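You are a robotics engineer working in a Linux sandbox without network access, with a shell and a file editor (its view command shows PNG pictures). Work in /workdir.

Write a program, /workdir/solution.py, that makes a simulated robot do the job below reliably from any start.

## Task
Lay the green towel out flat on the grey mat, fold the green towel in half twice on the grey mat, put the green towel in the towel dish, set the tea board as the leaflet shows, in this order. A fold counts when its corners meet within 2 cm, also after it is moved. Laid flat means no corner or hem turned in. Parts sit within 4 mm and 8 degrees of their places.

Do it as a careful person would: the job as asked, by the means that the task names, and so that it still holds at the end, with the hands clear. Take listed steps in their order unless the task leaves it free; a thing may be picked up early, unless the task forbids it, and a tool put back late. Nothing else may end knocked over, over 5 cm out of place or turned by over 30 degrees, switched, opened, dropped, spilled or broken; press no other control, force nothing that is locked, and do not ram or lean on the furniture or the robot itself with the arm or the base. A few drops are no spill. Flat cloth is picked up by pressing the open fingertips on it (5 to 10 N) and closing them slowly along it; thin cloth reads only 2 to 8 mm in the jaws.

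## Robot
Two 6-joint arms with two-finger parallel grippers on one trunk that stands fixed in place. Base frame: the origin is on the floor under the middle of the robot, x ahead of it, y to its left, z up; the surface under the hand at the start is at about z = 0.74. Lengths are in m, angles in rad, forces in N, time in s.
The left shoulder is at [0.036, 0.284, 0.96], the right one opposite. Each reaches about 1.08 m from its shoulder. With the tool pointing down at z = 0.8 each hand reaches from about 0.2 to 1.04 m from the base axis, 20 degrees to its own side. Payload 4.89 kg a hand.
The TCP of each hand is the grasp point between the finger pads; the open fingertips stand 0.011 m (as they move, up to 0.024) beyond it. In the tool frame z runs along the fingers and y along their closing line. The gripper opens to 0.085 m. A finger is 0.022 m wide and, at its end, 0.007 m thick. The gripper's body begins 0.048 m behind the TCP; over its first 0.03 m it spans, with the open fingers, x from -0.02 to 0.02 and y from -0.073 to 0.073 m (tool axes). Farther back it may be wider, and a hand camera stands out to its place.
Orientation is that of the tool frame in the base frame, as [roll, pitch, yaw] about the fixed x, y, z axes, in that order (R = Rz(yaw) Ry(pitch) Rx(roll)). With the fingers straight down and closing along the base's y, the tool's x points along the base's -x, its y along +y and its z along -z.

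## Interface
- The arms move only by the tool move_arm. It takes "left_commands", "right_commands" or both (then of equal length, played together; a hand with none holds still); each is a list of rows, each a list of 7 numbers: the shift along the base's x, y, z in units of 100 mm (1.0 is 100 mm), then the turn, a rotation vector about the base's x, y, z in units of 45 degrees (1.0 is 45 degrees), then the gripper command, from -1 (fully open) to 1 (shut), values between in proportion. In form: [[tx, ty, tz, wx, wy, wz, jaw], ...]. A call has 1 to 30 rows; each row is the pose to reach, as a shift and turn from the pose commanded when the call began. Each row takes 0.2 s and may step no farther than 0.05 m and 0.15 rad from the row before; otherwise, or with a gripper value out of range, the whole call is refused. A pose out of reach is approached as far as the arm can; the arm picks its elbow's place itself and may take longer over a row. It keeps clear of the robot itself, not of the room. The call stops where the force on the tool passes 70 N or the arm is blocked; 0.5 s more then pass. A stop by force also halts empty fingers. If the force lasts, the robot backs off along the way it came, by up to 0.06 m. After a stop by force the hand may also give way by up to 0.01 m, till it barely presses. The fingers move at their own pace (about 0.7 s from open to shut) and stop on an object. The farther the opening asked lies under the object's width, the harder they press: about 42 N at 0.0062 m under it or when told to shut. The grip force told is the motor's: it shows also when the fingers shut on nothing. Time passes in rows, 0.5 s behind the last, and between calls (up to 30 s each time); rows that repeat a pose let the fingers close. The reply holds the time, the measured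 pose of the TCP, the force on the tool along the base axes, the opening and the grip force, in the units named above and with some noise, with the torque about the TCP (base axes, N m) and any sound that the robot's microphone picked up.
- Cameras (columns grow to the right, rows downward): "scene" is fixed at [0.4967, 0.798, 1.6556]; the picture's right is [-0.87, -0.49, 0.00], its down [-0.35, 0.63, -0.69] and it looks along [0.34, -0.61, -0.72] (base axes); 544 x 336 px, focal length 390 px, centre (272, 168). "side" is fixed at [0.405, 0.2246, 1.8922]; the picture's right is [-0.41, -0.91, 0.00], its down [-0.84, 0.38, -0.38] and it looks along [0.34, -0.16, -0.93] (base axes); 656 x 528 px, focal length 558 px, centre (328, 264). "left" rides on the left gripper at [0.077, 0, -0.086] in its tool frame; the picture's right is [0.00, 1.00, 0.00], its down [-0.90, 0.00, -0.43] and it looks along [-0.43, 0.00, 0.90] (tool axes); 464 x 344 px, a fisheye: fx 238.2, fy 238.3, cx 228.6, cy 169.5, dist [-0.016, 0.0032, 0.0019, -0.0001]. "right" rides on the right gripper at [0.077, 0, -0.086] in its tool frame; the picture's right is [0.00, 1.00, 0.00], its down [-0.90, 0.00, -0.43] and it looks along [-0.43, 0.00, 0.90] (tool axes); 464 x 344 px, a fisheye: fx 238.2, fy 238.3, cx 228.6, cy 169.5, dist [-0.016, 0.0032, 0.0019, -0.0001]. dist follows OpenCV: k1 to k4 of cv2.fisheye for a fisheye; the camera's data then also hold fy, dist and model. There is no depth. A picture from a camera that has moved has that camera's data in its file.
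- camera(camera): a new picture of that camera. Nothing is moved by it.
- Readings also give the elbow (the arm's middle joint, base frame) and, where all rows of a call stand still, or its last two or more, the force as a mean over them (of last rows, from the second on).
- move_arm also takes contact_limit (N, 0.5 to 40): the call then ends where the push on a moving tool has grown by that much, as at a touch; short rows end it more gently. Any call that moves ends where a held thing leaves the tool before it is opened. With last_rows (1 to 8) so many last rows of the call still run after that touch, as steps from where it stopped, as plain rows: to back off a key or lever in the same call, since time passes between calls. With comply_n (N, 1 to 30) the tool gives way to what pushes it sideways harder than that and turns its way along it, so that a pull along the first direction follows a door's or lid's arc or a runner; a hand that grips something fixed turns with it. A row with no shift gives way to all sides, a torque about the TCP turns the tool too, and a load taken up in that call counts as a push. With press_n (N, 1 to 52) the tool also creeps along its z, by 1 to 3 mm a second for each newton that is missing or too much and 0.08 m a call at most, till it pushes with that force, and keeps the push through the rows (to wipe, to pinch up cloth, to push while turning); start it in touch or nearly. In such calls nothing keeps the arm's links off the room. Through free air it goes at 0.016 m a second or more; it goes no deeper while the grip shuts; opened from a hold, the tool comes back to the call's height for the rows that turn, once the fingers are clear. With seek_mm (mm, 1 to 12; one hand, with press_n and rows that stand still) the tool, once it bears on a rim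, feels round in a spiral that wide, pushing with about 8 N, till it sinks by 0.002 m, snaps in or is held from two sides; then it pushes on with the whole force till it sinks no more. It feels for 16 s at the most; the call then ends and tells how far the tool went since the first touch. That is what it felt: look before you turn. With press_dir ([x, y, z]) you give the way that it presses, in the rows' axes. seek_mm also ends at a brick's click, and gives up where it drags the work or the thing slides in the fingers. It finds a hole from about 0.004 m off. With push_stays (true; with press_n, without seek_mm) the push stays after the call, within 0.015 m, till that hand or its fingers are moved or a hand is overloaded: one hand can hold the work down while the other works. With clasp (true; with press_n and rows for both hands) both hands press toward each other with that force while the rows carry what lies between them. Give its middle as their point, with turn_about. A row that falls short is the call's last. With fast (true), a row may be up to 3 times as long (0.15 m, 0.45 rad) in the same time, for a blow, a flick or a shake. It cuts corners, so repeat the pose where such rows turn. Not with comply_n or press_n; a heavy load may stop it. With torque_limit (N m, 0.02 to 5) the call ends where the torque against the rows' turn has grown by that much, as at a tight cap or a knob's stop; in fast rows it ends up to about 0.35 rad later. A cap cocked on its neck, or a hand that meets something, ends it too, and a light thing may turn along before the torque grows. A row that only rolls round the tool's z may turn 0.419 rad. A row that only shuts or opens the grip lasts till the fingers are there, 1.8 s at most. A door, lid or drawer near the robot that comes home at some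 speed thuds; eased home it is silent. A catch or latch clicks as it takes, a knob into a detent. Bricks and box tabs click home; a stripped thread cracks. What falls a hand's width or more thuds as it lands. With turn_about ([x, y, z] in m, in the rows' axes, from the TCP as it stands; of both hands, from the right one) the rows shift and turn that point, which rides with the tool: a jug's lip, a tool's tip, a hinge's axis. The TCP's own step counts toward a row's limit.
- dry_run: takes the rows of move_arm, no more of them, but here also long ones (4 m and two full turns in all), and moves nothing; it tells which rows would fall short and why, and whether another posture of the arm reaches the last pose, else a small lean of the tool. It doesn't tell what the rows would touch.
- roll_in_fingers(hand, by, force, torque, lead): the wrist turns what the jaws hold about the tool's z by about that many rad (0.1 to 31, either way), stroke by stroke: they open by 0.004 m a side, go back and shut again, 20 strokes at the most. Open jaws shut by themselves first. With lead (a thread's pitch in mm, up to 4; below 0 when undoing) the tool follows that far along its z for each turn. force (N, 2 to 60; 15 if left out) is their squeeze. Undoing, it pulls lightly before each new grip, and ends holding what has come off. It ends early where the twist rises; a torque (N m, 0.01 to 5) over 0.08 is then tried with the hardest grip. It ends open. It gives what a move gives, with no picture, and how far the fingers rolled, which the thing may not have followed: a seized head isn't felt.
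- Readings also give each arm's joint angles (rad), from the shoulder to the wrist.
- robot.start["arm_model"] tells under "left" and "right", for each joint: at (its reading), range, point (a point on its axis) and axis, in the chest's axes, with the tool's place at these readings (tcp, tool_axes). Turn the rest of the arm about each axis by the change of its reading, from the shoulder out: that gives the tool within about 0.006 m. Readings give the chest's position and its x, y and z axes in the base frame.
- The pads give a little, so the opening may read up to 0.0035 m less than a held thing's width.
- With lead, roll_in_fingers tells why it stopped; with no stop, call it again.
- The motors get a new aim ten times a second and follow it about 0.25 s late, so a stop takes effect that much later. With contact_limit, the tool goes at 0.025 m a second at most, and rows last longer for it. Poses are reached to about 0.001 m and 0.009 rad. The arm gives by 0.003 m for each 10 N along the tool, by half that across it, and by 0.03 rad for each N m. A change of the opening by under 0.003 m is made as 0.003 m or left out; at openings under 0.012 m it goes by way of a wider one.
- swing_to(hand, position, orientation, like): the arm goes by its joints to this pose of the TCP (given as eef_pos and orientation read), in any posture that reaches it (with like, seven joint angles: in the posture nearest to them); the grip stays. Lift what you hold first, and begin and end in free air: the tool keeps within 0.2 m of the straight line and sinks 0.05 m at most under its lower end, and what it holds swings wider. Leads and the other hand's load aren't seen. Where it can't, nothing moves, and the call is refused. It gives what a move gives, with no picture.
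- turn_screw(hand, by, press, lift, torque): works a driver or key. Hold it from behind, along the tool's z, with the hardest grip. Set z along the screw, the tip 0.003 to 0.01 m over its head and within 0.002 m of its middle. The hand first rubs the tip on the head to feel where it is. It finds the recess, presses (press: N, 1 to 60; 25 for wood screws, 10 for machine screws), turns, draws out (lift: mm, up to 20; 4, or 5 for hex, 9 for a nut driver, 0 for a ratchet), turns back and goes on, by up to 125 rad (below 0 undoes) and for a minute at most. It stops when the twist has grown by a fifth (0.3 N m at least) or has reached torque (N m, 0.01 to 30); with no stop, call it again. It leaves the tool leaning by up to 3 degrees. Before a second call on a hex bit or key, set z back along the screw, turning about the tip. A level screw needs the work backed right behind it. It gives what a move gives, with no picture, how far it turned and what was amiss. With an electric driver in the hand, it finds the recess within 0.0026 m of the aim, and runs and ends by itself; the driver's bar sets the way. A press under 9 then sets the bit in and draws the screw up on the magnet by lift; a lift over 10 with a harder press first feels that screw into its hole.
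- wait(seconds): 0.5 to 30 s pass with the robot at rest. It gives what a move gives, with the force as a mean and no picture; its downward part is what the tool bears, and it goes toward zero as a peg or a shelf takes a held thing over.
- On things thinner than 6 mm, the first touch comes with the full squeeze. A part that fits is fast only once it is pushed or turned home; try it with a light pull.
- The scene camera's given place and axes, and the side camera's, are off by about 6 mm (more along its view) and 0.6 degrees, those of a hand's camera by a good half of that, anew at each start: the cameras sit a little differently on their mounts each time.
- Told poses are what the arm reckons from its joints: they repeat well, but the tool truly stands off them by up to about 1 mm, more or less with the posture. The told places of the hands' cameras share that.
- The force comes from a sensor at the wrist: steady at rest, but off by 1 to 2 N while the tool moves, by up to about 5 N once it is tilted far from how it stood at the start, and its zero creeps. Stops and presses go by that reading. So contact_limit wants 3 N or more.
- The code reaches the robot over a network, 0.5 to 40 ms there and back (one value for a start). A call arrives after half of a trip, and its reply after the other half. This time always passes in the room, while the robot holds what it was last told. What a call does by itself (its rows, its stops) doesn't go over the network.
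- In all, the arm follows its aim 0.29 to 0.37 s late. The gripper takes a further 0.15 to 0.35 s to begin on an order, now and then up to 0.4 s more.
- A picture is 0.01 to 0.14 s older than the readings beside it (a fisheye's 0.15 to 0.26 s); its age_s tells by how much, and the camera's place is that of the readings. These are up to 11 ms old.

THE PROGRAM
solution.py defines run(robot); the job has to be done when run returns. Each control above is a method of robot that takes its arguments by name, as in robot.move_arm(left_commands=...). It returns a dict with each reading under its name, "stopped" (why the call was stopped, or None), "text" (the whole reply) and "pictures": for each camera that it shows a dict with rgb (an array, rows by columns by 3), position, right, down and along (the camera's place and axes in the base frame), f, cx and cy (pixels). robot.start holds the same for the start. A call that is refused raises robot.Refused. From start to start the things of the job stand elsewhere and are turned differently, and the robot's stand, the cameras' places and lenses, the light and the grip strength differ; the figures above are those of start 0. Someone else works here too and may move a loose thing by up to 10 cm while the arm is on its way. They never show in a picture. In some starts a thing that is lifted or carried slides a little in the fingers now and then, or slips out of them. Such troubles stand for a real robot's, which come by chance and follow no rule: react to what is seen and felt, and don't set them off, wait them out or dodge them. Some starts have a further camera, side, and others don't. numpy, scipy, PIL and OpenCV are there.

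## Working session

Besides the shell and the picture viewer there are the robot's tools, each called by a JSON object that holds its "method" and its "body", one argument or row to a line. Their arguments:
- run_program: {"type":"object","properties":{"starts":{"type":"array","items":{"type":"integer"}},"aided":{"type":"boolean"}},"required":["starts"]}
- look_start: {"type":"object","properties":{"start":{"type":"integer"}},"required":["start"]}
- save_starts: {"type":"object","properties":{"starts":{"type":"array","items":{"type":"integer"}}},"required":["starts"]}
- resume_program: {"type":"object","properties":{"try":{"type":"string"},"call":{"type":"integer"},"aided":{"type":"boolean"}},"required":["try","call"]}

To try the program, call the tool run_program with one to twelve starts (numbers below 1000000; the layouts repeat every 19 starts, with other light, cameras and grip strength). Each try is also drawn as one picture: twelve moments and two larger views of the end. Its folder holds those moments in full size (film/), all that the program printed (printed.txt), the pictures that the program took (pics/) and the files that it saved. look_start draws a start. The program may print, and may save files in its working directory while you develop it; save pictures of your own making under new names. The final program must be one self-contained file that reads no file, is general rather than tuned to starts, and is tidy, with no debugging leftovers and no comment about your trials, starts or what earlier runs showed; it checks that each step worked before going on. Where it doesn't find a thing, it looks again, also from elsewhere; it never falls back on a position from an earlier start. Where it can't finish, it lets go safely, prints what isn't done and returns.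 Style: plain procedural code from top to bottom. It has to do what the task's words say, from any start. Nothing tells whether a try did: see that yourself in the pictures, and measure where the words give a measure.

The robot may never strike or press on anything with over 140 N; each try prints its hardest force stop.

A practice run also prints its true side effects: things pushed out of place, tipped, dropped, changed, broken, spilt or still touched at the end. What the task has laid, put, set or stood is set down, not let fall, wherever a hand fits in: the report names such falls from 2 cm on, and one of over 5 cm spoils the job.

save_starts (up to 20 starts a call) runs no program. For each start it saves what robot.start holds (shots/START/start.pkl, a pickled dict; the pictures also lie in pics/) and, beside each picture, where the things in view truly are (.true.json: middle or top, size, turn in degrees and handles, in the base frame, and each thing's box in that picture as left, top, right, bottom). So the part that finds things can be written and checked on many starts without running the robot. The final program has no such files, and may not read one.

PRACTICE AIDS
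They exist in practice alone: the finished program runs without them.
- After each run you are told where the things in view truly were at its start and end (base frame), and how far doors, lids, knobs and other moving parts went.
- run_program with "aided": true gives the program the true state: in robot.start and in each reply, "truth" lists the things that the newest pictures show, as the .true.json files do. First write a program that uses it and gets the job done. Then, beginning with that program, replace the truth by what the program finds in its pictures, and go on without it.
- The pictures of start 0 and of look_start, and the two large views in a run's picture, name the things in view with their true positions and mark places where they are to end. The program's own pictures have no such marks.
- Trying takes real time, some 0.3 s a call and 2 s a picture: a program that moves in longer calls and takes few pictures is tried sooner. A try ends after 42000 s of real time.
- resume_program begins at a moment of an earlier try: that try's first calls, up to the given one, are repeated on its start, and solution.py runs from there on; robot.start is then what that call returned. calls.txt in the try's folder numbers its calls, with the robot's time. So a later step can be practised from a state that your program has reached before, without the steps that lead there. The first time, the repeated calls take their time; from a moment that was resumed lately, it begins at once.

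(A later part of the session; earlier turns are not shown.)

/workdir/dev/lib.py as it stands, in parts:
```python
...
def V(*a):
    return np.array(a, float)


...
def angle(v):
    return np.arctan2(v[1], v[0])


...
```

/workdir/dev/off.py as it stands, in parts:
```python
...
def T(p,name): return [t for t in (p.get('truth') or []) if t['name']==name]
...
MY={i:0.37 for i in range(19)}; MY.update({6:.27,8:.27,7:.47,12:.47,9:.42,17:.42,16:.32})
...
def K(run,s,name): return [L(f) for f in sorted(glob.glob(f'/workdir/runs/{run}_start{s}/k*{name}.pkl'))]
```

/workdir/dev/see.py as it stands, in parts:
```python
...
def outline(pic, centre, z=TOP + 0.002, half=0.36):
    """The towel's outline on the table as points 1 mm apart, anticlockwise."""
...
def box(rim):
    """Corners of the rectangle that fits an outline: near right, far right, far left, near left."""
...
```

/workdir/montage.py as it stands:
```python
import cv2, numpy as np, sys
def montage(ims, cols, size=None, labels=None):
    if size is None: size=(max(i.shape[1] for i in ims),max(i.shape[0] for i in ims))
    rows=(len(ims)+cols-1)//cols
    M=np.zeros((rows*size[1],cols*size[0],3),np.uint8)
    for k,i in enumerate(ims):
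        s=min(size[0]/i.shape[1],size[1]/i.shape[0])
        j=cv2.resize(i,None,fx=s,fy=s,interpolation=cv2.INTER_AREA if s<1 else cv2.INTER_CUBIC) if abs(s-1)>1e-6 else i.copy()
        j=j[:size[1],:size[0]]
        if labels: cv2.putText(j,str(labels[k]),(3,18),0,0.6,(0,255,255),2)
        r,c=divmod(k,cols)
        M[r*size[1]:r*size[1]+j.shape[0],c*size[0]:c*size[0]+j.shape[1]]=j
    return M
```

```bash
cd /workdir && cat dev/tsee.py dev/tea.py
```

```text
# Each round thing: the height and the radii of the band that shows from above, and its look as rings (shade, from, to, weight).
LOOKS = {
    "teapot": (0.052, 0.014, 0.021, (("dim", 0, 0.015, 0.6), ("red", 0.019, 0.025, 0.4), ("dim", 0.019, 0.023, -0.6))),
    "strainer": (0.039, 0.014, 0.024, (("steel", 0, 0.019, 1), ("steel", 0.026, 0.032, -0.7), ("blue", 0, 0.02, -1))),
    "lid": (0.009, 0.018, 0.025, (("clay", 0, 0.019, 1), ("clay", 0.033, 0.04, -1), ("dim", 0, 0.015, -0.5))),
    "cup": (0.034, 0.018, 0.026, (("blue", 0, 0.021, 1), ("blue", 0.027, 0.033, -0.7))),
    "big ring": (0.003, 0.019, 0.029, (("line", 0.023, 0.0255, 1), ("line", 0, 0.018, -1), ("wood", 0, 0.018, 0.5), ("any", 0, 0.018, -0.5))),
    "small ring": (0.003, 0.013, 0.023, (("line", 0.017, 0.0195, 1), ("line", 0, 0.013, -1), ("wood", 0, 0.013, 0.5), ("any", 0, 0.013, -0.5))),
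}


def shades(pic, centre, z):
    """Masks of a plan view, 0.6 m wide, for the colours of the tea things."""
    r, g, b = np.moveaxis(balanced(cv2.GaussianBlur(plan_view(pic, centre, 0.3, z), (0, 0), 0.8)), -1, 0)
    seen = r + g + b > 0
    return dict(any=np.ones_like(seen), dim=seen & (g < 0.24), red=r > 1.12 * g, blue=(b > 1.18 * g) & (r < 0.9 * g),
                clay=(r > 1.19 * g) & (r * b > 1.06 * g * g) & (g > 0.13),
                steel=(g > 0.05) & (g < 0.55) & (r < 1.25 * g) & (r > 0.88 * g) & (b > 0.8 * g) & (b < 1.2 * g),
                wood=(r > 1.08 * g) & (b < 0.88 * g) & (g > 0.35), line=g < 0.86 * cv2.morphologyEx(g, cv2.MORPH_CLOSE, np.ones((11, 11))))


def find_round(pic, kind, centre, foot, within, least=0.78):
    """All things of that kind that stand on the height foot within that distance of centre, the best fit first."""
    masks = shades(pic, centre, foot + LOOKS[kind][0])
    radius = np.hypot(*np.mgrid[-42:43, -42:43]) * 0.001
    fit = 0
    for shade, inner, outer, weight in LOOKS[kind][3]:
        band = (radius >= inner) & (radius <= outer)
        fit = fit + cv2.filter2D(masks[shade].astype(np.float32), -1, band * weight / band.sum())
    Y, X = np.mgrid[-300:300, -300:300] * 0.001
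    fit = fit * ((np.hypot(X, Y) < within) & (X + centre[0] > S["front"]) & (Y + centre[1] > S["side"]))
    found = []
    while fit.max() > least:
        at = np.unravel_index(fit.argmax(), fit.shape)
        near = np.hypot(X - X[at], Y - Y[at])
        best = (near < 0.008) & (fit > fit[at] - 0.03)
        found.append(V(centre[0] + X[best].mean(), centre[1] + Y[best].mean(), foot))
        log('      found', kind, found[-1].round(4), '%.2f' % fit[at])
        fit[near < 0.04] = 0
    return found


def centred(pic, kind, place):
    """The exact middle of a round thing: where its edges are sharpest when averaged round the circle."""
    height, inner, outer, _ = LOOKS[kind]
    spokes = np.array([flat(a) for a in np.arange(0, 2 * np.pi, np.pi / 30)])
    points = place + height * UP + np.arange(inner, outer, 0.0003)[:, None, None] * spokes
    image = np.sqrt(pic["rgb"].astype(np.float32))

    def blur(shift):
        profile = sample(image, project(pic, points + lifted(shift) * 0.001)).mean(1)
        return -(ndimage.gaussian_filter1d(profile, 1.5, axis=0, order=1) ** 2).sum()

    shift = optimize.brute(blur, [(-4, 4)] * 2, Ns=9, finish=None)
    return place + 0.001 * lifted(optimize.fmin(blur, shift, xtol=0.03, initial_simplex=shift + [[0, 0], [0.5, 0], [0, 0.5]], disp=False))


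def spout_heading(pic, place):
    """The direction of the teapot's spout, which from above is wider, longer and darker than the handle opposite."""
    image = np.log(pic["rgb"][..., 1] + 8.0)
    across = np.linspace(-0.007, 0.007, 29)

    def shadow(a):
        points = place + 0.042 * UP + np.linspace(0.038, 0.054, 12)[:, None, None] * flat(a) + across[:, None] * flat(a + np.pi / 2)
        light = sample(image, project(pic, points)).mean(0)
        return np.maximum(0, min(light[0], light[-1]) - light)

    a = max(np.arange(0, np.pi, 0.03), key=lambda a: sum(shadow(a + k) @ (0.007 - abs(across)) for k in (0, np.pi)))
    ends = [shadow(a) + 1e-6, shadow(a + np.pi) + 1e-6]
    log('      spout widths %.1f %.1f' % (ends[0].sum(), ends[1].sum()))
    return a + sum(end @ across / end.sum() for end in ends) / 0.09 + np.pi * (ends[1].sum() > ends[0].sum())


def board_frame(pic, centre, row):
    """The tea board's middle and its axes: along the row of small rings, in the sense of row, and from there toward the big ring."""
    found = find_board(pic, centre)
    rings = find_round(pic, "small ring", found[0], BOARD_TOP, 0.1) if found else []
    if not rings:
        return None
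    middle, along = found[0], flat(found[1])
    if len(rings) > 1:
        along = lifted(line(np.array([centred(pic, "small ring", ring) for ring in rings]))[1])
    across = np.cross(UP, along)
    return middle, np.c_[along * np.sign(along @ row), across * np.sign(across @ (middle - rings[0])), UP]


# Each tea thing: its width and height where it is gripped, how far the fingertips reach under that, its radius and its height.
GRIPS = {"teapot": (0.058, 0.027, 0.016, 0.03, 0.052), "strainer": (0.041, 0.034, 0.013, 0.021, 0.039),
         "lid": (0.013, 0.025, 0.0085, 0.022, 0.032), "cup": (0.046, 0.032, 0.02, 0.023, 0.034)}
# The leaflet's steps: the thing, its place on the board, the height of its foot there, what it sits on and the foot of that.
SETTING = (("teapot", (0, 0.0355), BOARD_TOP, "big ring", BOARD_TOP), ("strainer", (0, 0.0355), 0.7785, "teapot", BOARD_TOP),
           ("lid", (0, 0.0355), 0.81, "strainer", 0.7785), ("cup", (0.061, -0.041), BOARD_TOP, "small ring", BOARD_TOP),
           ("cup", (0, -0.041), BOARD_TOP, "small ring", BOARD_TOP), ("cup", (-0.061, -0.041), BOARD_TOP, "small ring", BOARD_TOP))


def on_board(board, spot, z):
    return lifted(board[0] + board[1] @ [*spot, 0], z)


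def facing(yaw, lean):
    """The tool's axes with the camera on the side of yaw and the fingers leaned that way."""
    return tool(yaw + np.pi, lean, yaw)


def gripping(kind, place, yaw, lean):
    span, height, depth = GRIPS[kind][:3]
    R = facing(yaw, lean)
    return place + height * UP + R[:, 2] * ((depth - 0.007 * np.sin(lean)) / np.cos(lean) - tip_length(span)), R


def looking(kind, place, yaw):
    """The waypoint that brings the camera straight over a thing."""
    R = facing(yaw, 0.2)
    return place + (LOOKS[kind][0] + 0.235) * UP - R @ [0.077, 0, -0.086], R


def within_reach(p, R):
    """The right arm gets there, and its forearm stays over this table wherever it is low."""
    end = links("right", p, R)["end"]
    return feasible("right", p, R, 0.008) and (end[1] > S["side"] - 0.005 or end[2] > 1.07)


def posts(kind, place, spout=0.0):
    """Upright cylinders (x, y, top, radius) that enclose a tea thing."""
    radius, top = GRIPS[kind][3:]
    arms = [place + k * flat(spout) for k in (-0.048, -0.038, 0.038, 0.048)] if kind == "teapot" else []
    return [(*place[:2], place[2] + top, radius)] + [(*p[:2], place[2] + top, 0.007) for p in arms]


def slab(middle, R, size, top):
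    """Upright cylinders that fill a flat box."""
    return [(*(middle + R @ [u, v, 0])[:2], top, 0.012) for u in np.linspace(-1, 1, 11) * (size[0] / 2 - 0.01)
            for v in np.linspace(-1, 1, 11) * (size[1] / 2 - 0.01)]


def hand_points(p, R, opening):
    """Points on the outside of the fingers, the gripper's body and the camera."""
    tip, half = tip_length(opening), opening / 2
    finger = ((half, tip), (half + 0.008, tip), (half + 0.009, tip - 0.02), (half + 0.016, tip - 0.035), (half + 0.031, tip - 0.055), (0.07, -0.08))
    body = ((-0.02, -0.048), (-0.04, -0.08), (-0.04, -0.12), (0.05, -0.065), (0.075, -0.06), (0.1, -0.07))
    points = [(x, side * y, z) for x in (-0.012, 0, 0.012) for side in (-1, 1) for y, z in finger]
    return p + np.array(points + [(x, y, z) for y in (-0.025, 0, 0.025) for x, z in body]) @ R.T


def gaps(points, obstacles):
    """How far each point is beside each obstacle, and how far over it."""
    obstacles = np.array(obstacles)
    return np.linalg.norm(points[:, None, :2] - obstacles[:, :2], axis=-1) - obstacles[:, 3], points[:, None, 2] - obstacles[:, 2]


def carrying(kind, source, goal, yaws, lean, obstacles):
    """Waypoints that take the held thing, upright, clear over whatever is in its way."""
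    count = 3 + int(max(np.linalg.norm(goal - source) / 0.015, abs(yaws[1] - yaws[0]) / 0.13))
    rings = ((0.01, 0), (0.023, 0)) + ((0.04, 0.012), (0.055, 0.018)) * (kind == "teapot")
    underside = np.array([radius * flat(a) + height * UP for a in np.arange(0, 6.2, 0.4) for radius, height in rings])
    way, rises = [], []
    for place, yaw in zip(np.linspace(lifted(source, TABLE), lifted(goal, TABLE), count), np.linspace(*yaws, count)):
        way.append(gripping(kind, place, yaw, lean))
        beside, higher = gaps(np.r_[hand_points(*way[-1], GRIPS[kind][0]), place + underside], obstacles)
        rises.append(0.01 - higher[beside < 0.006].min(initial=0.003))
    return [(p + rise * UP, R) for (p, R), rise in zip(way, ndimage.maximum_filter1d(rises, 3))]


def choose_grip(kind, source, base, seat, goal, obstacles, stack, spouts):
    """The hand's yaw at the source and at the goal, and its lean, that leave the most room."""
    def room(place, shown, at, yaw, lean):
        p, R = gripping(kind, place, yaw, lean)
        free = 0.2 < yaw - heading("right", place) < 2 * np.pi - 0.2
        if not (free and within_reach(p, R) and within_reach(*looking(shown, at, yaw))):
            return -1.0
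        return min(0.012, np.maximum(*gaps(hand_points(p, R, GRIPS[kind][0] + 0.012), obstacles)).min())

    options, yaws = [], np.arange(0, 7.1, 0.13)
    for lean in np.arange(0, 0.85, 0.1):
        ends = {yaw: room(goal, seat, base, yaw, lean) for yaw in yaws} if not spouts else None
        for yaw in yaws:
            first, skew = room(source, kind, source, yaw, lean), abs(np.sin(yaw - spouts[0])) if spouts else 0.0
            if first < 0.001 or skew > 0.65:
                continue
            if spouts:
                ends = {end: room(goal, seat, base, end, lean) for end in yaw + wrap(spouts[1] - spouts[0]) + V(-2, 0, 2) * np.pi}
            options += [(min(first, last) + 0.2 * (first + last) - 0.012 * lean - 0.003 * skew - 0.0005 * abs(end - yaw), yaw, end, lean)
                        for end, last in ends.items() if last > 0.001]
    for score, yaw, end, lean in sorted(options, reverse=True)[:300]:
        way = carrying(kind, source, goal, (yaw, end), lean, obstacles + stack)
        if all(within_reach(*w) for w in way + [(way[-1][0] + 0.05 * UP, way[-1][1])]):
            log("   grip", kind, "yaw %.2f -> %.2f lean %.1f room %.4f %.4f" % (yaw, end, lean, room(source, kind, source, yaw, lean), room(goal, seat, base, end, lean)))
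            return yaw, end, lean
    raise Trouble("the hand has no room to grip the " + kind)


def look_for(kind, place, yaw):
    """Looks closely at a thing that should be at that place. Gives its exact middle and the picture."""
    go("right", above("right", 0.89), looking(kind, place, yaw), hold=2)
    pic = shot("right", "close_" + kind.replace(" ", "_"))
    found = find_round(pic, kind, place, place[2], 0.012)
    if not found:
        raise Trouble("the " + kind + " is not where it should be")
    seen = centred(pic, kind, found[0])
    compare(pic, kind, seen, spout_heading(pic, seen) if kind == "teapot" else None)
    return seen, pic


def survey_tea(done):
    """Looks over the tea things, from further places if any is missing. Gives the board and the things that are not yet set."""
    things = {}
    taken = {k: [spot for name, spot, *_ in done if name == k] for k in GRIPS}
    loose = {k: sum(name == k for name, *_ in SETTING) - len(taken[k]) for k in GRIPS}
    for x, y, z in ((-0.06, -0.47, 0.28), (-0.1, -0.4, 0.24), (-0.02, -0.55, 0.3), (-0.08, -0.3, 0.3)):
        go("right", above("right", 0.92), (on_mat(x, y, z), facing(np.pi, 0.05), 0.085), hold=2)
        pic = shot("right", "tea")
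        board = S["board"] = board_frame(pic, on_mat(-0.1, -0.3), S["board"][1][:, 0] if S["board"] else flat(1.0)) or S["board"]
        if board is None:
            continue
        for k in GRIPS:
            for foot in (TABLE, BOARD_TOP):
                for p in find_round(pic, k, on_mat(-0.06, -0.42), foot, 0.3) if len(things.setdefault(k, [])) < loose[k] else []:
                    known = [q for q, _ in things[k]] + [on_board(board, spot, foot) for spot in taken[k]]
                    inside = (abs((p - board[0]) @ board[1])[:2] < V(*BOARD) / 2).all()
                    if all(np.linalg.norm(p - q) > 0.03 for q in known) and inside == (foot > TABLE) and len(things[k]) < loose[k]:
                        things[k].append((p, spout_heading(pic, centred(pic, k, p)) if k == "teapot" else 0.0))
        if all(len(things[k]) == loose[k] for k in GRIPS):
            return board, things
    raise Trouble("the " + (next(k for k in GRIPS if len(things[k]) < loose[k]) if board else "tea board") + " was not found")


def true_camera():
    """Two opposite looks at the teapot show by how much the right camera's place is still off."""
    place = survey_tea([])[1]["teapot"][0][0]
    yaws = [a for a in np.arange(0.8, 3.0, 0.2) if all(within_reach(*looking("teapot", place, a + k)) for k in (0, np.pi))]
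    if yaws:
        (first, pic), (second, _) = (look_for("teapot", place, min(yaws, key=lambda a: abs(a - 1.8)) + k) for k in (0, np.pi))
        S["fix"]["right"][:3] += axes(pic) @ (second - first) / 2


def take_part(kind, place, yaw, lean):
    """Grips a tea thing, after a last look that it still stands there."""
    p, R = gripping(kind, place, yaw, lean)
    span, height, depth, _, top = GRIPS[kind]
    go("right", (lifted(p, pose("right")[0][2]), R, 0.085), (p + (top - height + depth + 0.02) * UP,), hold=2)
    if not find_round(shot("right", "hover_" + kind), kind, place, place[2], 0.005, 0.5):
        raise Trouble("the " + kind + " has been moved")
    go("right", (None, None, max(0.03, span + 0.012)))
    if go("right", (p,), step=0.005, hold=2, contact_limit=5)["stopped"]:
        raise Trouble("the fingers met something beside the " + kind)
    go("right", (p, R, span - 0.007), hold=4); say("gripped")
    if not squeezes("right"):
        raise Trouble("the fingers missed the " + kind)
    S["laden"] = True


def lower_part(p, R, under):
    """Lowers the held thing till it bears, to that far under p at most. Gives how far over p the hand is then, and the push on it."""
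    go("right", (lifted(p, pose("right")[0][2]), R), hold=3)
    free = wrench("right")
    for _ in range(4):
        stopped = go("right", (p - under * UP,), step=0.0015, contact_limit=3.5)["stopped"]
        go("right", (None,), hold=2)
        force, torque = (now - before for now, before in zip(wrench("right"), free))
        high = pose("right")[0][2] - p[2]
        log("   lowered high %.4f" % high, "force", force.round(1), "torque", torque.round(3), "w", width("right"), S["now"]["right_finger_force"])
        if not stopped or force[2] > 1.5 or high < 0.0025:
            break
    return high, torque


def let_go():
    """The fingers open a little and rise off the thing."""
    S["laden"] = False
    go("right", (None, None, min(0.085, width("right") + 0.012)), hold=4)
    go("right", above("right", pose("right")[0][2] + 0.045), step=0.015)


def set_part(step):
    """Does one step of the leaflet, and checks that the thing then sits in its place."""
    kind, spot, foot, seat, seat_foot = SETTING[step]
    board, things = survey_tea(SETTING[:step])
    middle, frame = board
    source, spout = things[kind].pop(np.argmax([p[1] for p, _ in things[kind]]))
    if kind == "teapot":
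        source, pic = look_for(kind, source, max(np.pi + V(0, -0.7, 0.7, -1.4, 1.4), key=lambda a: within_reach(*looking(kind, source, a))))
        spout = spout_heading(pic, source)
    base, wanted = on_board(board, spot, seat_foot), angle(frame[:, 1]) + np.pi / 2
    obstacles = slab(middle, frame, BOARD, BOARD_TOP + 0.003) + slab(*S["dish"], (DISH, DISH), TABLE + 0.022)
    obstacles += [post for k in things for p, a in things[k] for post in posts(k, p, a)]
    stack = [post for k, at, z, _, _ in SETTING[:step] for post in posts(k, on_board(board, at, z), wanted)]
    yaw, end, lean = choose_grip(kind, source, base, seat, lifted(base, foot), obstacles + (stack if kind == "cup" else []), stack,
                                 (spout, wanted) if kind == "teapot" else None)
    if np.linalg.norm((source - base)[:2]) > 0.05:
        S["seat"] = look_for(seat, base, end)[0]
    goal = lifted(base if S["seat"] is None else S["seat"], foot)
    source, pic = look_for(kind, source, yaw)
    turned = wrap(spout_heading(pic, source) - spout) if kind == "teapot" else 0.0
    if abs(turned) > 0.15:
        raise Trouble("the teapot has been turned")
    way = carrying(kind, source, goal, (yaw, end - turned), lean, obstacles + stack)
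    take_part(kind, source, yaw, lean)
    go("right", *way, step=0.025, hold=1); say("carried")
    # The fingertips reach under the strainer's collar, so it sinks the last bit into the teapot by itself.
    short = 0.0095 * (kind == "strainer")
    p, R = gripping(kind, goal + short * UP + turn(UP, end) @ S["nudge"], end - turned, lean)
    high, torque = lower_part(p, R, 0.008 * (not short))
    if abs(high) > 0.003:
        S["nudge"] = S["nudge"] - 0.0012 * turn(UP, -end) @ unit(np.cross(UP, torque))
        go("right", above("right", pose("right")[0][2] + 0.01), *[(p + max(high, 0) * UP, R) for p, R in way[::-1]], step=0.025)
        lower_part(*gripping(kind, source, yaw, lean), 0.008)
        raise Trouble("the " + kind + " did not go into its place")
    let_go()
    sits, pic = look_for(kind, goal, end)
    turned = wrap(spout_heading(pic, sits) - wanted) if step < 3 else 0.0
    log("   SITS", kind, ((sits - goal)[:2] * 1000).round(1), "turned %.1f" % np.degrees(turned))
    if np.linalg.norm(sits - goal) > {"lid": 0.012, "strainer": 0.005}.get(kind, 0.0027) or kind == "teapot" and abs(turned) > 0.08:
        S["nudge"][1] -= np.clip(0.7 * (sits - goal) @ flat(end + np.pi / 2), -0.002, 0.002)
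        raise Trouble("the " + kind + " does not sit in its place")


def set_board():
    """Sets the tea things on the board one by one, with the right hand."""
    S["board"] = None
    go("left", *parking("left"))
    persist(true_camera, let_go, 3)
    for step in range(len(SETTING)):
        log("STEP", step)
        S.update(seat=None, nudge=np.zeros(3))
        persist(set_part, let_go, 7, step)
    go("right", above("right", 0.95), (on_mat(-0.06, -0.4, 0.24), facing(np.pi, 0.05), 0.085), hold=2)
```

```bash
cd /workdir && ls runs | tail -5; ls runs/079 | head -20; cat dev/att.py; cat dev/off.py; cat /tmp/est.py; cat /tmp/hs.py
```

```text
079_start122
079_start126
079_start128
079_start130
079_start131
"""att.py RUN START:ATTEMPT ... -- names : one row per attempt, last picture of each name (name^ = first)"""
exec(open('/workdir/dev/off.py').read())
import re
def attempts(run,s):
    out=[[]]; prev=False
    for l in open(f'/workdir/runs/{run}_start{s}/log.txt'):
        m=re.search(r' k(\d+)$',l)
        if m: out[-1].append(int(m[1]))
        if l.startswith('TROUBLE') and out[-1]: out.append([])
    fs={int(re.search(r'/k(\d+)_',f)[1]):f for f in glob.glob(f'/workdir/runs/{run}_start{s}/k*.pkl')}
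    return [[fs[k] for k in a] for a in out]
if __name__=='__main__':
    run=sys.argv[1]; i=sys.argv.index('--'); rows=[]; W=int(min(300,1560/(len(sys.argv)-i-1)))
    for sa in sys.argv[2:i]:
        s,a=map(int,sa.split(':')); fs=attempts(run,s)[a-1]; row=[]; my=MY[s%19]
        for n in sys.argv[i+1:]:
            c=[f for f in fs if f.endswith('_'+n.rstrip('^')+'.pkl')]
            if not c: row.append(np.zeros((W,W,3),np.uint8)); continue
            p=L(c[0 if n[-1]=='^' else -1]); q=dict(p); q['rgb']=marked(p)[...,::-1]; n=n.rstrip('^')
            if n in('triangle','spread','walk','one','staggered','two'): im=topview(q,.52,1.0,my-.27,my+.21,.0016)
            elif n=='dish': im=topview(q,.745,1.025,my-.483,my-.203,.0009,.752)
            elif n in('hang','missed'): im=crop(p)
            else: im=marked(p)[:,60:404]
            row.append(cv2.resize(np.clip(255*(im/255.)**.75,0,255).astype(np.uint8),(W,W),interpolation=cv2.INTER_AREA))
        r=np.hstack(row); cv2.putText(r,sa,(3,15),0,.5,(0,255,255),1); rows.append(r)
    cv2.imwrite('/workdir/v/a.png',np.vstack(rows))
import sys, pickle, glob, json
sys.path.insert(0,'/workdir'); sys.path.insert(0,'/workdir/dev')
from lib import *
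from montage import montage
class FR: pass
def load_start(i):
    r=FR(); r.start=pickle.load(open(f'/workdir/shots/{i}/start.pkl','rb')); begin(r); return r.start
def tri(obs):
    A=np.zeros((3,3)); b=np.zeros(3)
    for pic,uv in obs:
        d=rays(pic,uv); M=np.eye(3)-np.outer(d,d); A+=M; b+=M@pic['position']
    return np.linalg.solve(A,b)
def L(f): return pickle.load(open(f,'rb'))
def bgr(p): return np.ascontiguousarray(p['rgb'][...,::-1])
def T(p,name): return [t for t in (p.get('truth') or []) if t['name']==name]
def topview(p,x0,x1,y0,y1,res=0.001,z=0.742):
    X,Y=np.meshgrid(np.arange(x1,x0,-res),np.arange(y1,y0,-res),indexing='ij')
    uv=project(p,np.stack([X,Y,np.full_like(X,z)],-1)).astype(np.float32)
    return cv2.remap(bgr(p),uv[...,0],uv[...,1],cv2.INTER_CUBIC)
def marked(p):
    im=bgr(p).copy()
    for t in T(p,'green towel'):
        for c in t['own_corners']: cv2.circle(im,tuple(project(p,c).astype(int)),4,(0,0,255),1)
    return im
def top(p,my,res=0.001):
    q=dict(p); q['rgb']=marked(p)[...,::-1]
    return topview(q,0.56,1.08,my-0.26,my+0.26,res)
MY={i:0.37 for i in range(19)}; MY.update({6:.27,8:.27,7:.47,12:.47,9:.42,17:.42,16:.32})
log=lambda *a:print(*a)
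exec(open('/workdir/dev/see.py').read())
def show(p,my,res=0.0014,half=0.28,z=0.742,cx=0.81):
    """top view (x up, y left) with outline, vertices (yellow) and true corners (red)"""
    im=topview(p,cx-half,cx+half,my-half,my+half,res,z)
    px=lambda q:(int(round((my+half-q[1])/res)),int(round((cx+half-q[0])/res)))
    try:
        rim=outline(p,(cx,my),z)
        for v in vertices(rim):
            cv2.circle(im,px(v['p']),2,(0,255,255),-1); cv2.putText(im,'%d'%np.degrees(v['angle']),px(v['p']+[.005,-.005,0]),0,0.35,(0,255,255),1)
        cv2.putText(im,'%.3f'%(cv2.contourArea(rim.astype(np.float32))/0.09),(3,im.shape[0]-6),0,0.5,(255,255,255),1)
    except Exception as e: print(e)
    for t in T(p,'green towel'):
        for c in t['own_corners']: cv2.circle(im,px(c),4,(0,0,255) if c[2]<0.752 else (255,0,255),1)
    return im
def crop(p,size=300):
    im=marked(p); t=T(p,'green towel')
    if t:
        uv=project(p,np.array(t[0]['own_corners'])); c=(uv.min(0)+uv.max(0))/2; h=max(60,(uv.max(0)-uv.min(0)).max()*0.7); k=size/2/h
        im=cv2.warpAffine(im,np.array([[k,0,size/2-c[0]*k],[0,k,size/2-c[1]*k]]),(size,size),flags=cv2.INTER_CUBIC)
    return im
def K(run,s,name): return [L(f) for f in sorted(glob.glob(f'/workdir/runs/{run}_start{s}/k*{name}.pkl'))]
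exec(open('/tmp/pr.py').read().split("if __name__")[0])
LOG=[]; log=lambda *a:LOG.append(a[0][9:])
for run in sys.argv[1:]:
  for name in ('cornermat','cornerdish'):
    rows=[]
    for d in sorted(glob.glob(f'/workdir/runs/{run}_start*')):
        s=d.split('start')[1]; last=None
        for p,c in probes(run,s,name):
            lean=np.arccos(-p['tcp']['left'][1][2,2]); o=np.array(T(p,'green towel')[0]['own_corners'])
            try: e=splay(p,c,0.748 if name=='cornerdish' else 0.743)
            except Trouble: e=np.nan
            if last is None or abs(c-last).max()>0: rows.append([np.linalg.norm(o[:,None]-o,axis=-1).max()*1000,'%4s dz%2.0f'%(s,np.ptp(o[:,2])*1000)]); last=c
            rows[-1].append('| %.2f %4.1f (%s)'%(lean,e*1000,re.sub(r'left |near |\.\d','',LOG[-1])))
    print(name)
    for r in sorted(rows): print('%.1f'%r[0],*r[1:])
import sys,glob,re
for run in sys.argv[1:]:
  for d in sorted(glob.glob(f'/workdir/runs/{run}_start*')):
    hs=[]; sh=[]; on=False
    for l in open(d+'/log.txt'):
        if 'towel one' in l: hs=[]; on=True; sh=[]; res=[]
        b=re.match(r'\s+hem end (\S+) slope (\S+) bare (\S+) contrast (\S+)',l)
        if b: hs.append('%.0f/%.0f'%(float(b[3])*1000,float(b[4]))); last='end %.1f sl %s'%(float(b[1])*1000,b[2])
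        m=re.match(r'\s+share l (\S+) F(\S+) rise(\S+) z(\S+)',l)
        if m and on: sh=m.groups()
        if on and l.startswith('RESULT'): res.append(re.sub(r"[{}' \n]|0\.00","",l[8:]))
        m=re.search(r'towel two.*spread (\S+)',l)
        if m and on: print(*res,d[-3:],m[1],*hs,last,*sh); on=Falsels: cannot access 'runs/079': No such file or directory
```

```bash
cd /workdir && for s in 118 130; do grep -B4 "inside the dish" runs/079_start$s/log.txt | cut -c1-260; grep "^dish" runs/079_start$s/log.txt; done; rm -f v/a.png; python3 dev/att.py 079 118:1 118:3 130:1 -- two dishlook lifted carried dish
```

```text
   towel carried open 0.23 own [[0.75, 0.265, 0.749], [0.745, 0.267, 0.745], [0.749, 0.275, 0.744], [0.761, 0.275, 0.742]] top 0.821 spread 0.018 k46
   towel carried open 0.24 own [[0.83, 0.107, 0.752], [0.826, 0.108, 0.749], [0.828, 0.118, 0.748], [0.838, 0.122, 0.745]] top 0.775 spread 0.019 k47
   towel dish open 0.25 own [[0.83, 0.107, 0.753], [0.826, 0.108, 0.749], [0.828, 0.117, 0.748], [0.838, 0.121, 0.745]] top 0.774 spread 0.018 k48
FOLDED [0.16  0.157] blunt 0.014 [0.897 0.026 0.   ]
TROUBLE the towel does not lie inside the dish
--
   towel carried open 0.23 own [[0.753, 0.278, 0.751], [0.759, 0.27, 0.743], [0.749, 0.271, 0.744], [0.747, 0.277, 0.744]] top 0.823 spread 0.014 k135
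   towel carried open 0.25 own [[0.835, 0.125, 0.761], [0.843, 0.124, 0.75], [0.832, 0.121, 0.752], [0.831, 0.124, 0.759]] top 0.774 spread 0.015 k136
   towel dish open 0.25 own [[0.835, 0.125, 0.761], [0.843, 0.124, 0.75], [0.832, 0.121, 0.752], [0.831, 0.124, 0.759]] top 0.776 spread 0.015 k137
FOLDED [0.17  0.157] blunt 0.010 [0.901 0.036 0.   ]
TROUBLE the towel does not lie inside the dish
dish [0.88214302 0.02612487 0.        ] 6.661338147750939e-16 0.9609000086784363
dish [0.88414302 0.02612487 0.        ] 6.661338147750939e-16 0.9699397087097168
dish [0.88414302 0.02612487 0.        ] 6.661338147750939e-16 0.9742578864097595
dish [0.88414302 0.02612487 0.        ] 6.661338147750939e-16 0.9662094712257385
   towel carried open 0.21 own [[0.736, 0.186, 0.747], [0.738, 0.194, 0.744], [0.742, 0.198, 0.744], [0.748, 0.196, 0.742]] top 0.827 spread 0.016 k46
   towel carried open 0.24 own [[0.833, 0.065, 0.754], [0.834, 0.07, 0.753], [0.838, 0.074, 0.753], [0.844, 0.074, 0.752]] top 0.775 spread 0.014 k47
   towel dish open 0.26 own [[0.833, 0.065, 0.754], [0.834, 0.07, 0.753], [0.838, 0.074, 0.753], [0.844, 0.074, 0.752]] top 0.771 spread 0.014 k48
FOLDED [0.159 0.152] blunt 0.007 [ 0.9   -0.018  0.   ]
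TROUBLE the towel does not lie inside the dish
dish [ 0.88513184 -0.02363325  0.        ] 6.661338147750939e-16 0.9501845836639404
dish [ 0.88513184 -0.02363325  0.        ] 6.661338147750939e-16 0.9481332898139954
```

View /workdir/v/a.png

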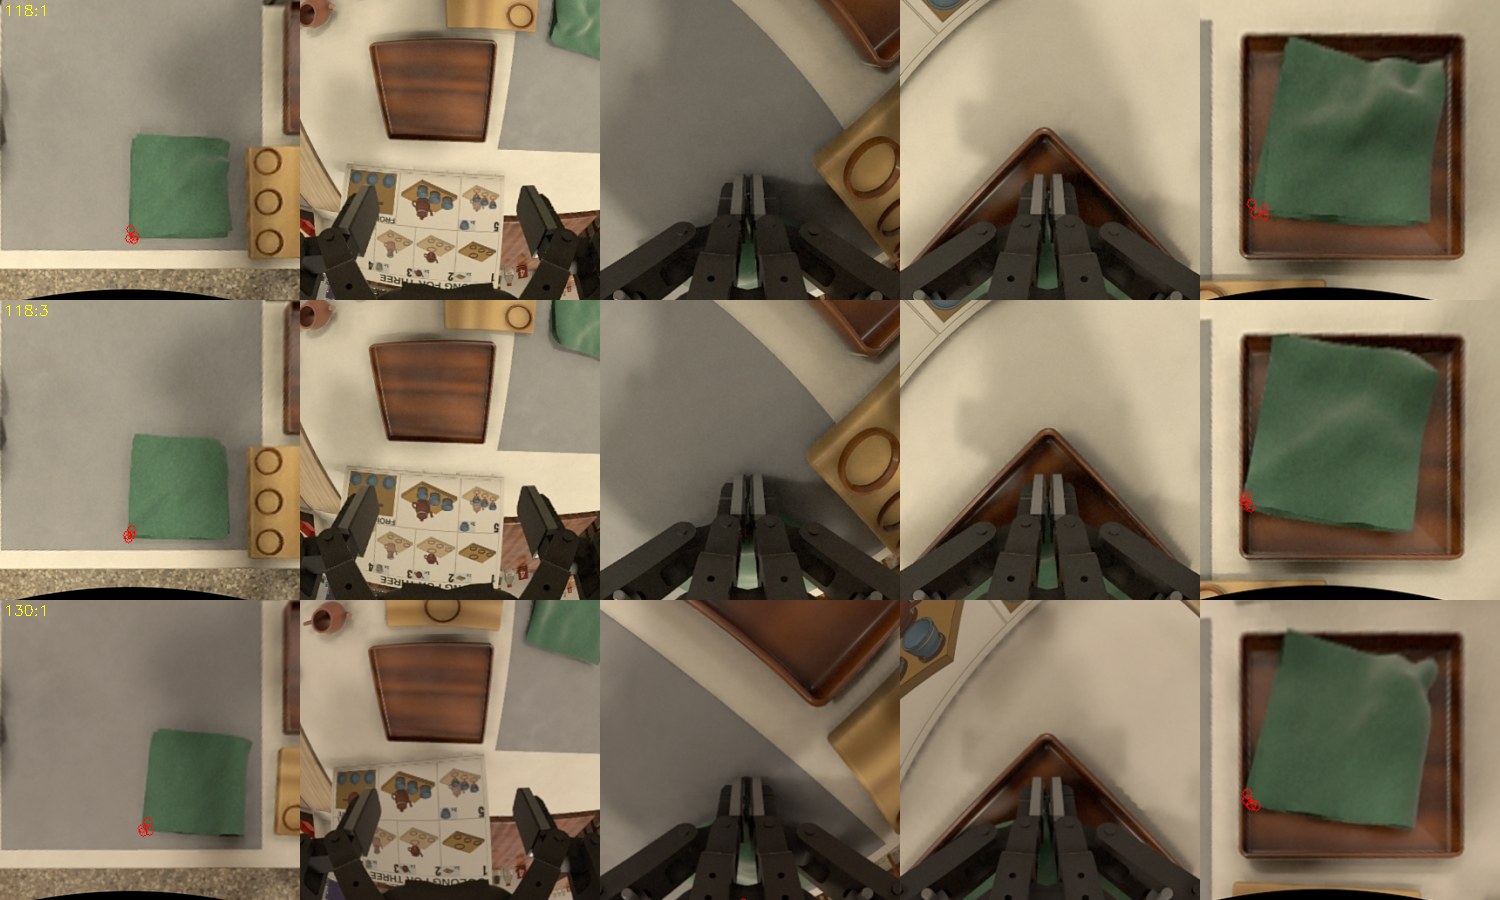

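```bash
cd /workdir && cat > /tmp/dy.py <<'E'
exec(open('/workdir/dev/off.py').read())
for run in sys.argv[1:]:
  for d in sorted(glob.glob(f'/workdir/runs/{run}_start*')):
    s=int(d.split('start')[1]); my=MY[s%19]; dish=V(.885,my-.343,0)
    for p in K(run,s,'left_dish'):
        rim=outline(p,dish,0.749,0.2)
        if rim is None: continue
        c=box(rim); r=(rim-dish[:2])*1000; o=np.array(T(p,'green towel')[0]['own_corners'])
        print(run,s,'yaw %.0f'%np.degrees(angle(c[1]-c[0])),'mid',((c.mean(0)-dish)[:2]*1000).round(),'x %.0f %.0f y %.0f %.0f'%(r[:,0].min(),r[:,0].max(),r[:,1].min(),r[:,1].max()),'box %.0f'%(abs(c-dish).max()*1000),'spread %.0f'%(np.linalg.norm(o[:,None]-o,axis=-1).max()*1000))
E
python3 /tmp/dy.py 078 079
```

```text
078 102 yaw -3 mid [11. -5.] x -71 97 y -89 76 box 96 spread 13
078 103 yaw -3 mid [10. -3.] x -68 94 y -82 83 box 91 spread 11
078 104 yaw -8 mid [ 0. -1.] x -83 91 y -94 96 box 94 spread 25
078 106 yaw -1 mid [9. 2.] x -70 94 y -84 88 box 87 spread 20
078 107 yaw -2 mid [10.  2.] x -72 94 y -82 83 box 93 spread 29
078 108 yaw -1 mid [12. -2.] x -68 94 y -83 79 box 92 spread 16
078 109 yaw -6 mid [12.  4.] x -71 102 y -83 91 box 102 spread 14
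078 110 yaw -7 mid [15. -4.] x -66 106 y -92 83 box 106 spread 14
078 111 yaw -7 mid [12. -3.] x -66 102 y -89 87 box 96 spread 17
078 112 yaw 4 mid [11. -2.] x -79 100 y -95 83 box 97 spread 18
078 113 yaw -6 mid [15.  1.] x -73 107 y -84 86 box 106 spread 17
078 99 yaw -9 mid [19. -3.] x -59 111 y -87 92 box 105 spread 25
079 114 yaw 1 mid [ 7. -2.] x -80 90 y -87 77 box 90 spread 20
079 115 yaw -7 mid [14.  2.] x -63 103 y -81 87 box 99 spread 14
079 116 yaw -5 mid [13.  3.] x -68 104 y -83 92 box 100 spread 16
079 117 yaw 0 mid [ 7. -8.] x -74 89 y -92 73 box 86 spread 29
079 118 yaw -11 mid [12. -1.] x -69 107 y -91 93 box 105 spread 18
079 118 yaw -10 mid [16.  9.] x -74 110 y -83 100 box 113 spread 15
079 118 yaw -3 mid [10.  0.] x -74 93 y -85 81 box 95 spread 13
079 119 yaw -8 mid [12.  3.] x -74 105 y -79 93 box 101 spread 16
079 120 yaw -4 mid [13. -0.] x -73 100 y -84 83 box 101 spread 11
079 122 yaw -2 mid [12. -2.] x -70 99 y -82 79 box 96 spread 12
079 126 yaw -3 mid [14. -8.] x -65 99 y -90 72 box 97 spread 6
079 128 yaw -7 mid [10. -5.] x -70 101 y -90 85 box 97 spread 19
079 128 yaw -1 mid [18. -9.] x -63 105 y -92 73 box 97 spread 25
079 130 yaw -13 mid [15.  5.] x -72 113 y -80 98 box 110 spread 14
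079 130 yaw -2 mid [10.  1.] x -72 99 y -80 82 box 94 spread 13
079 131 yaw -7 mid [11.  5.] x -77 106 y -85 94 box 106 spread 11
```

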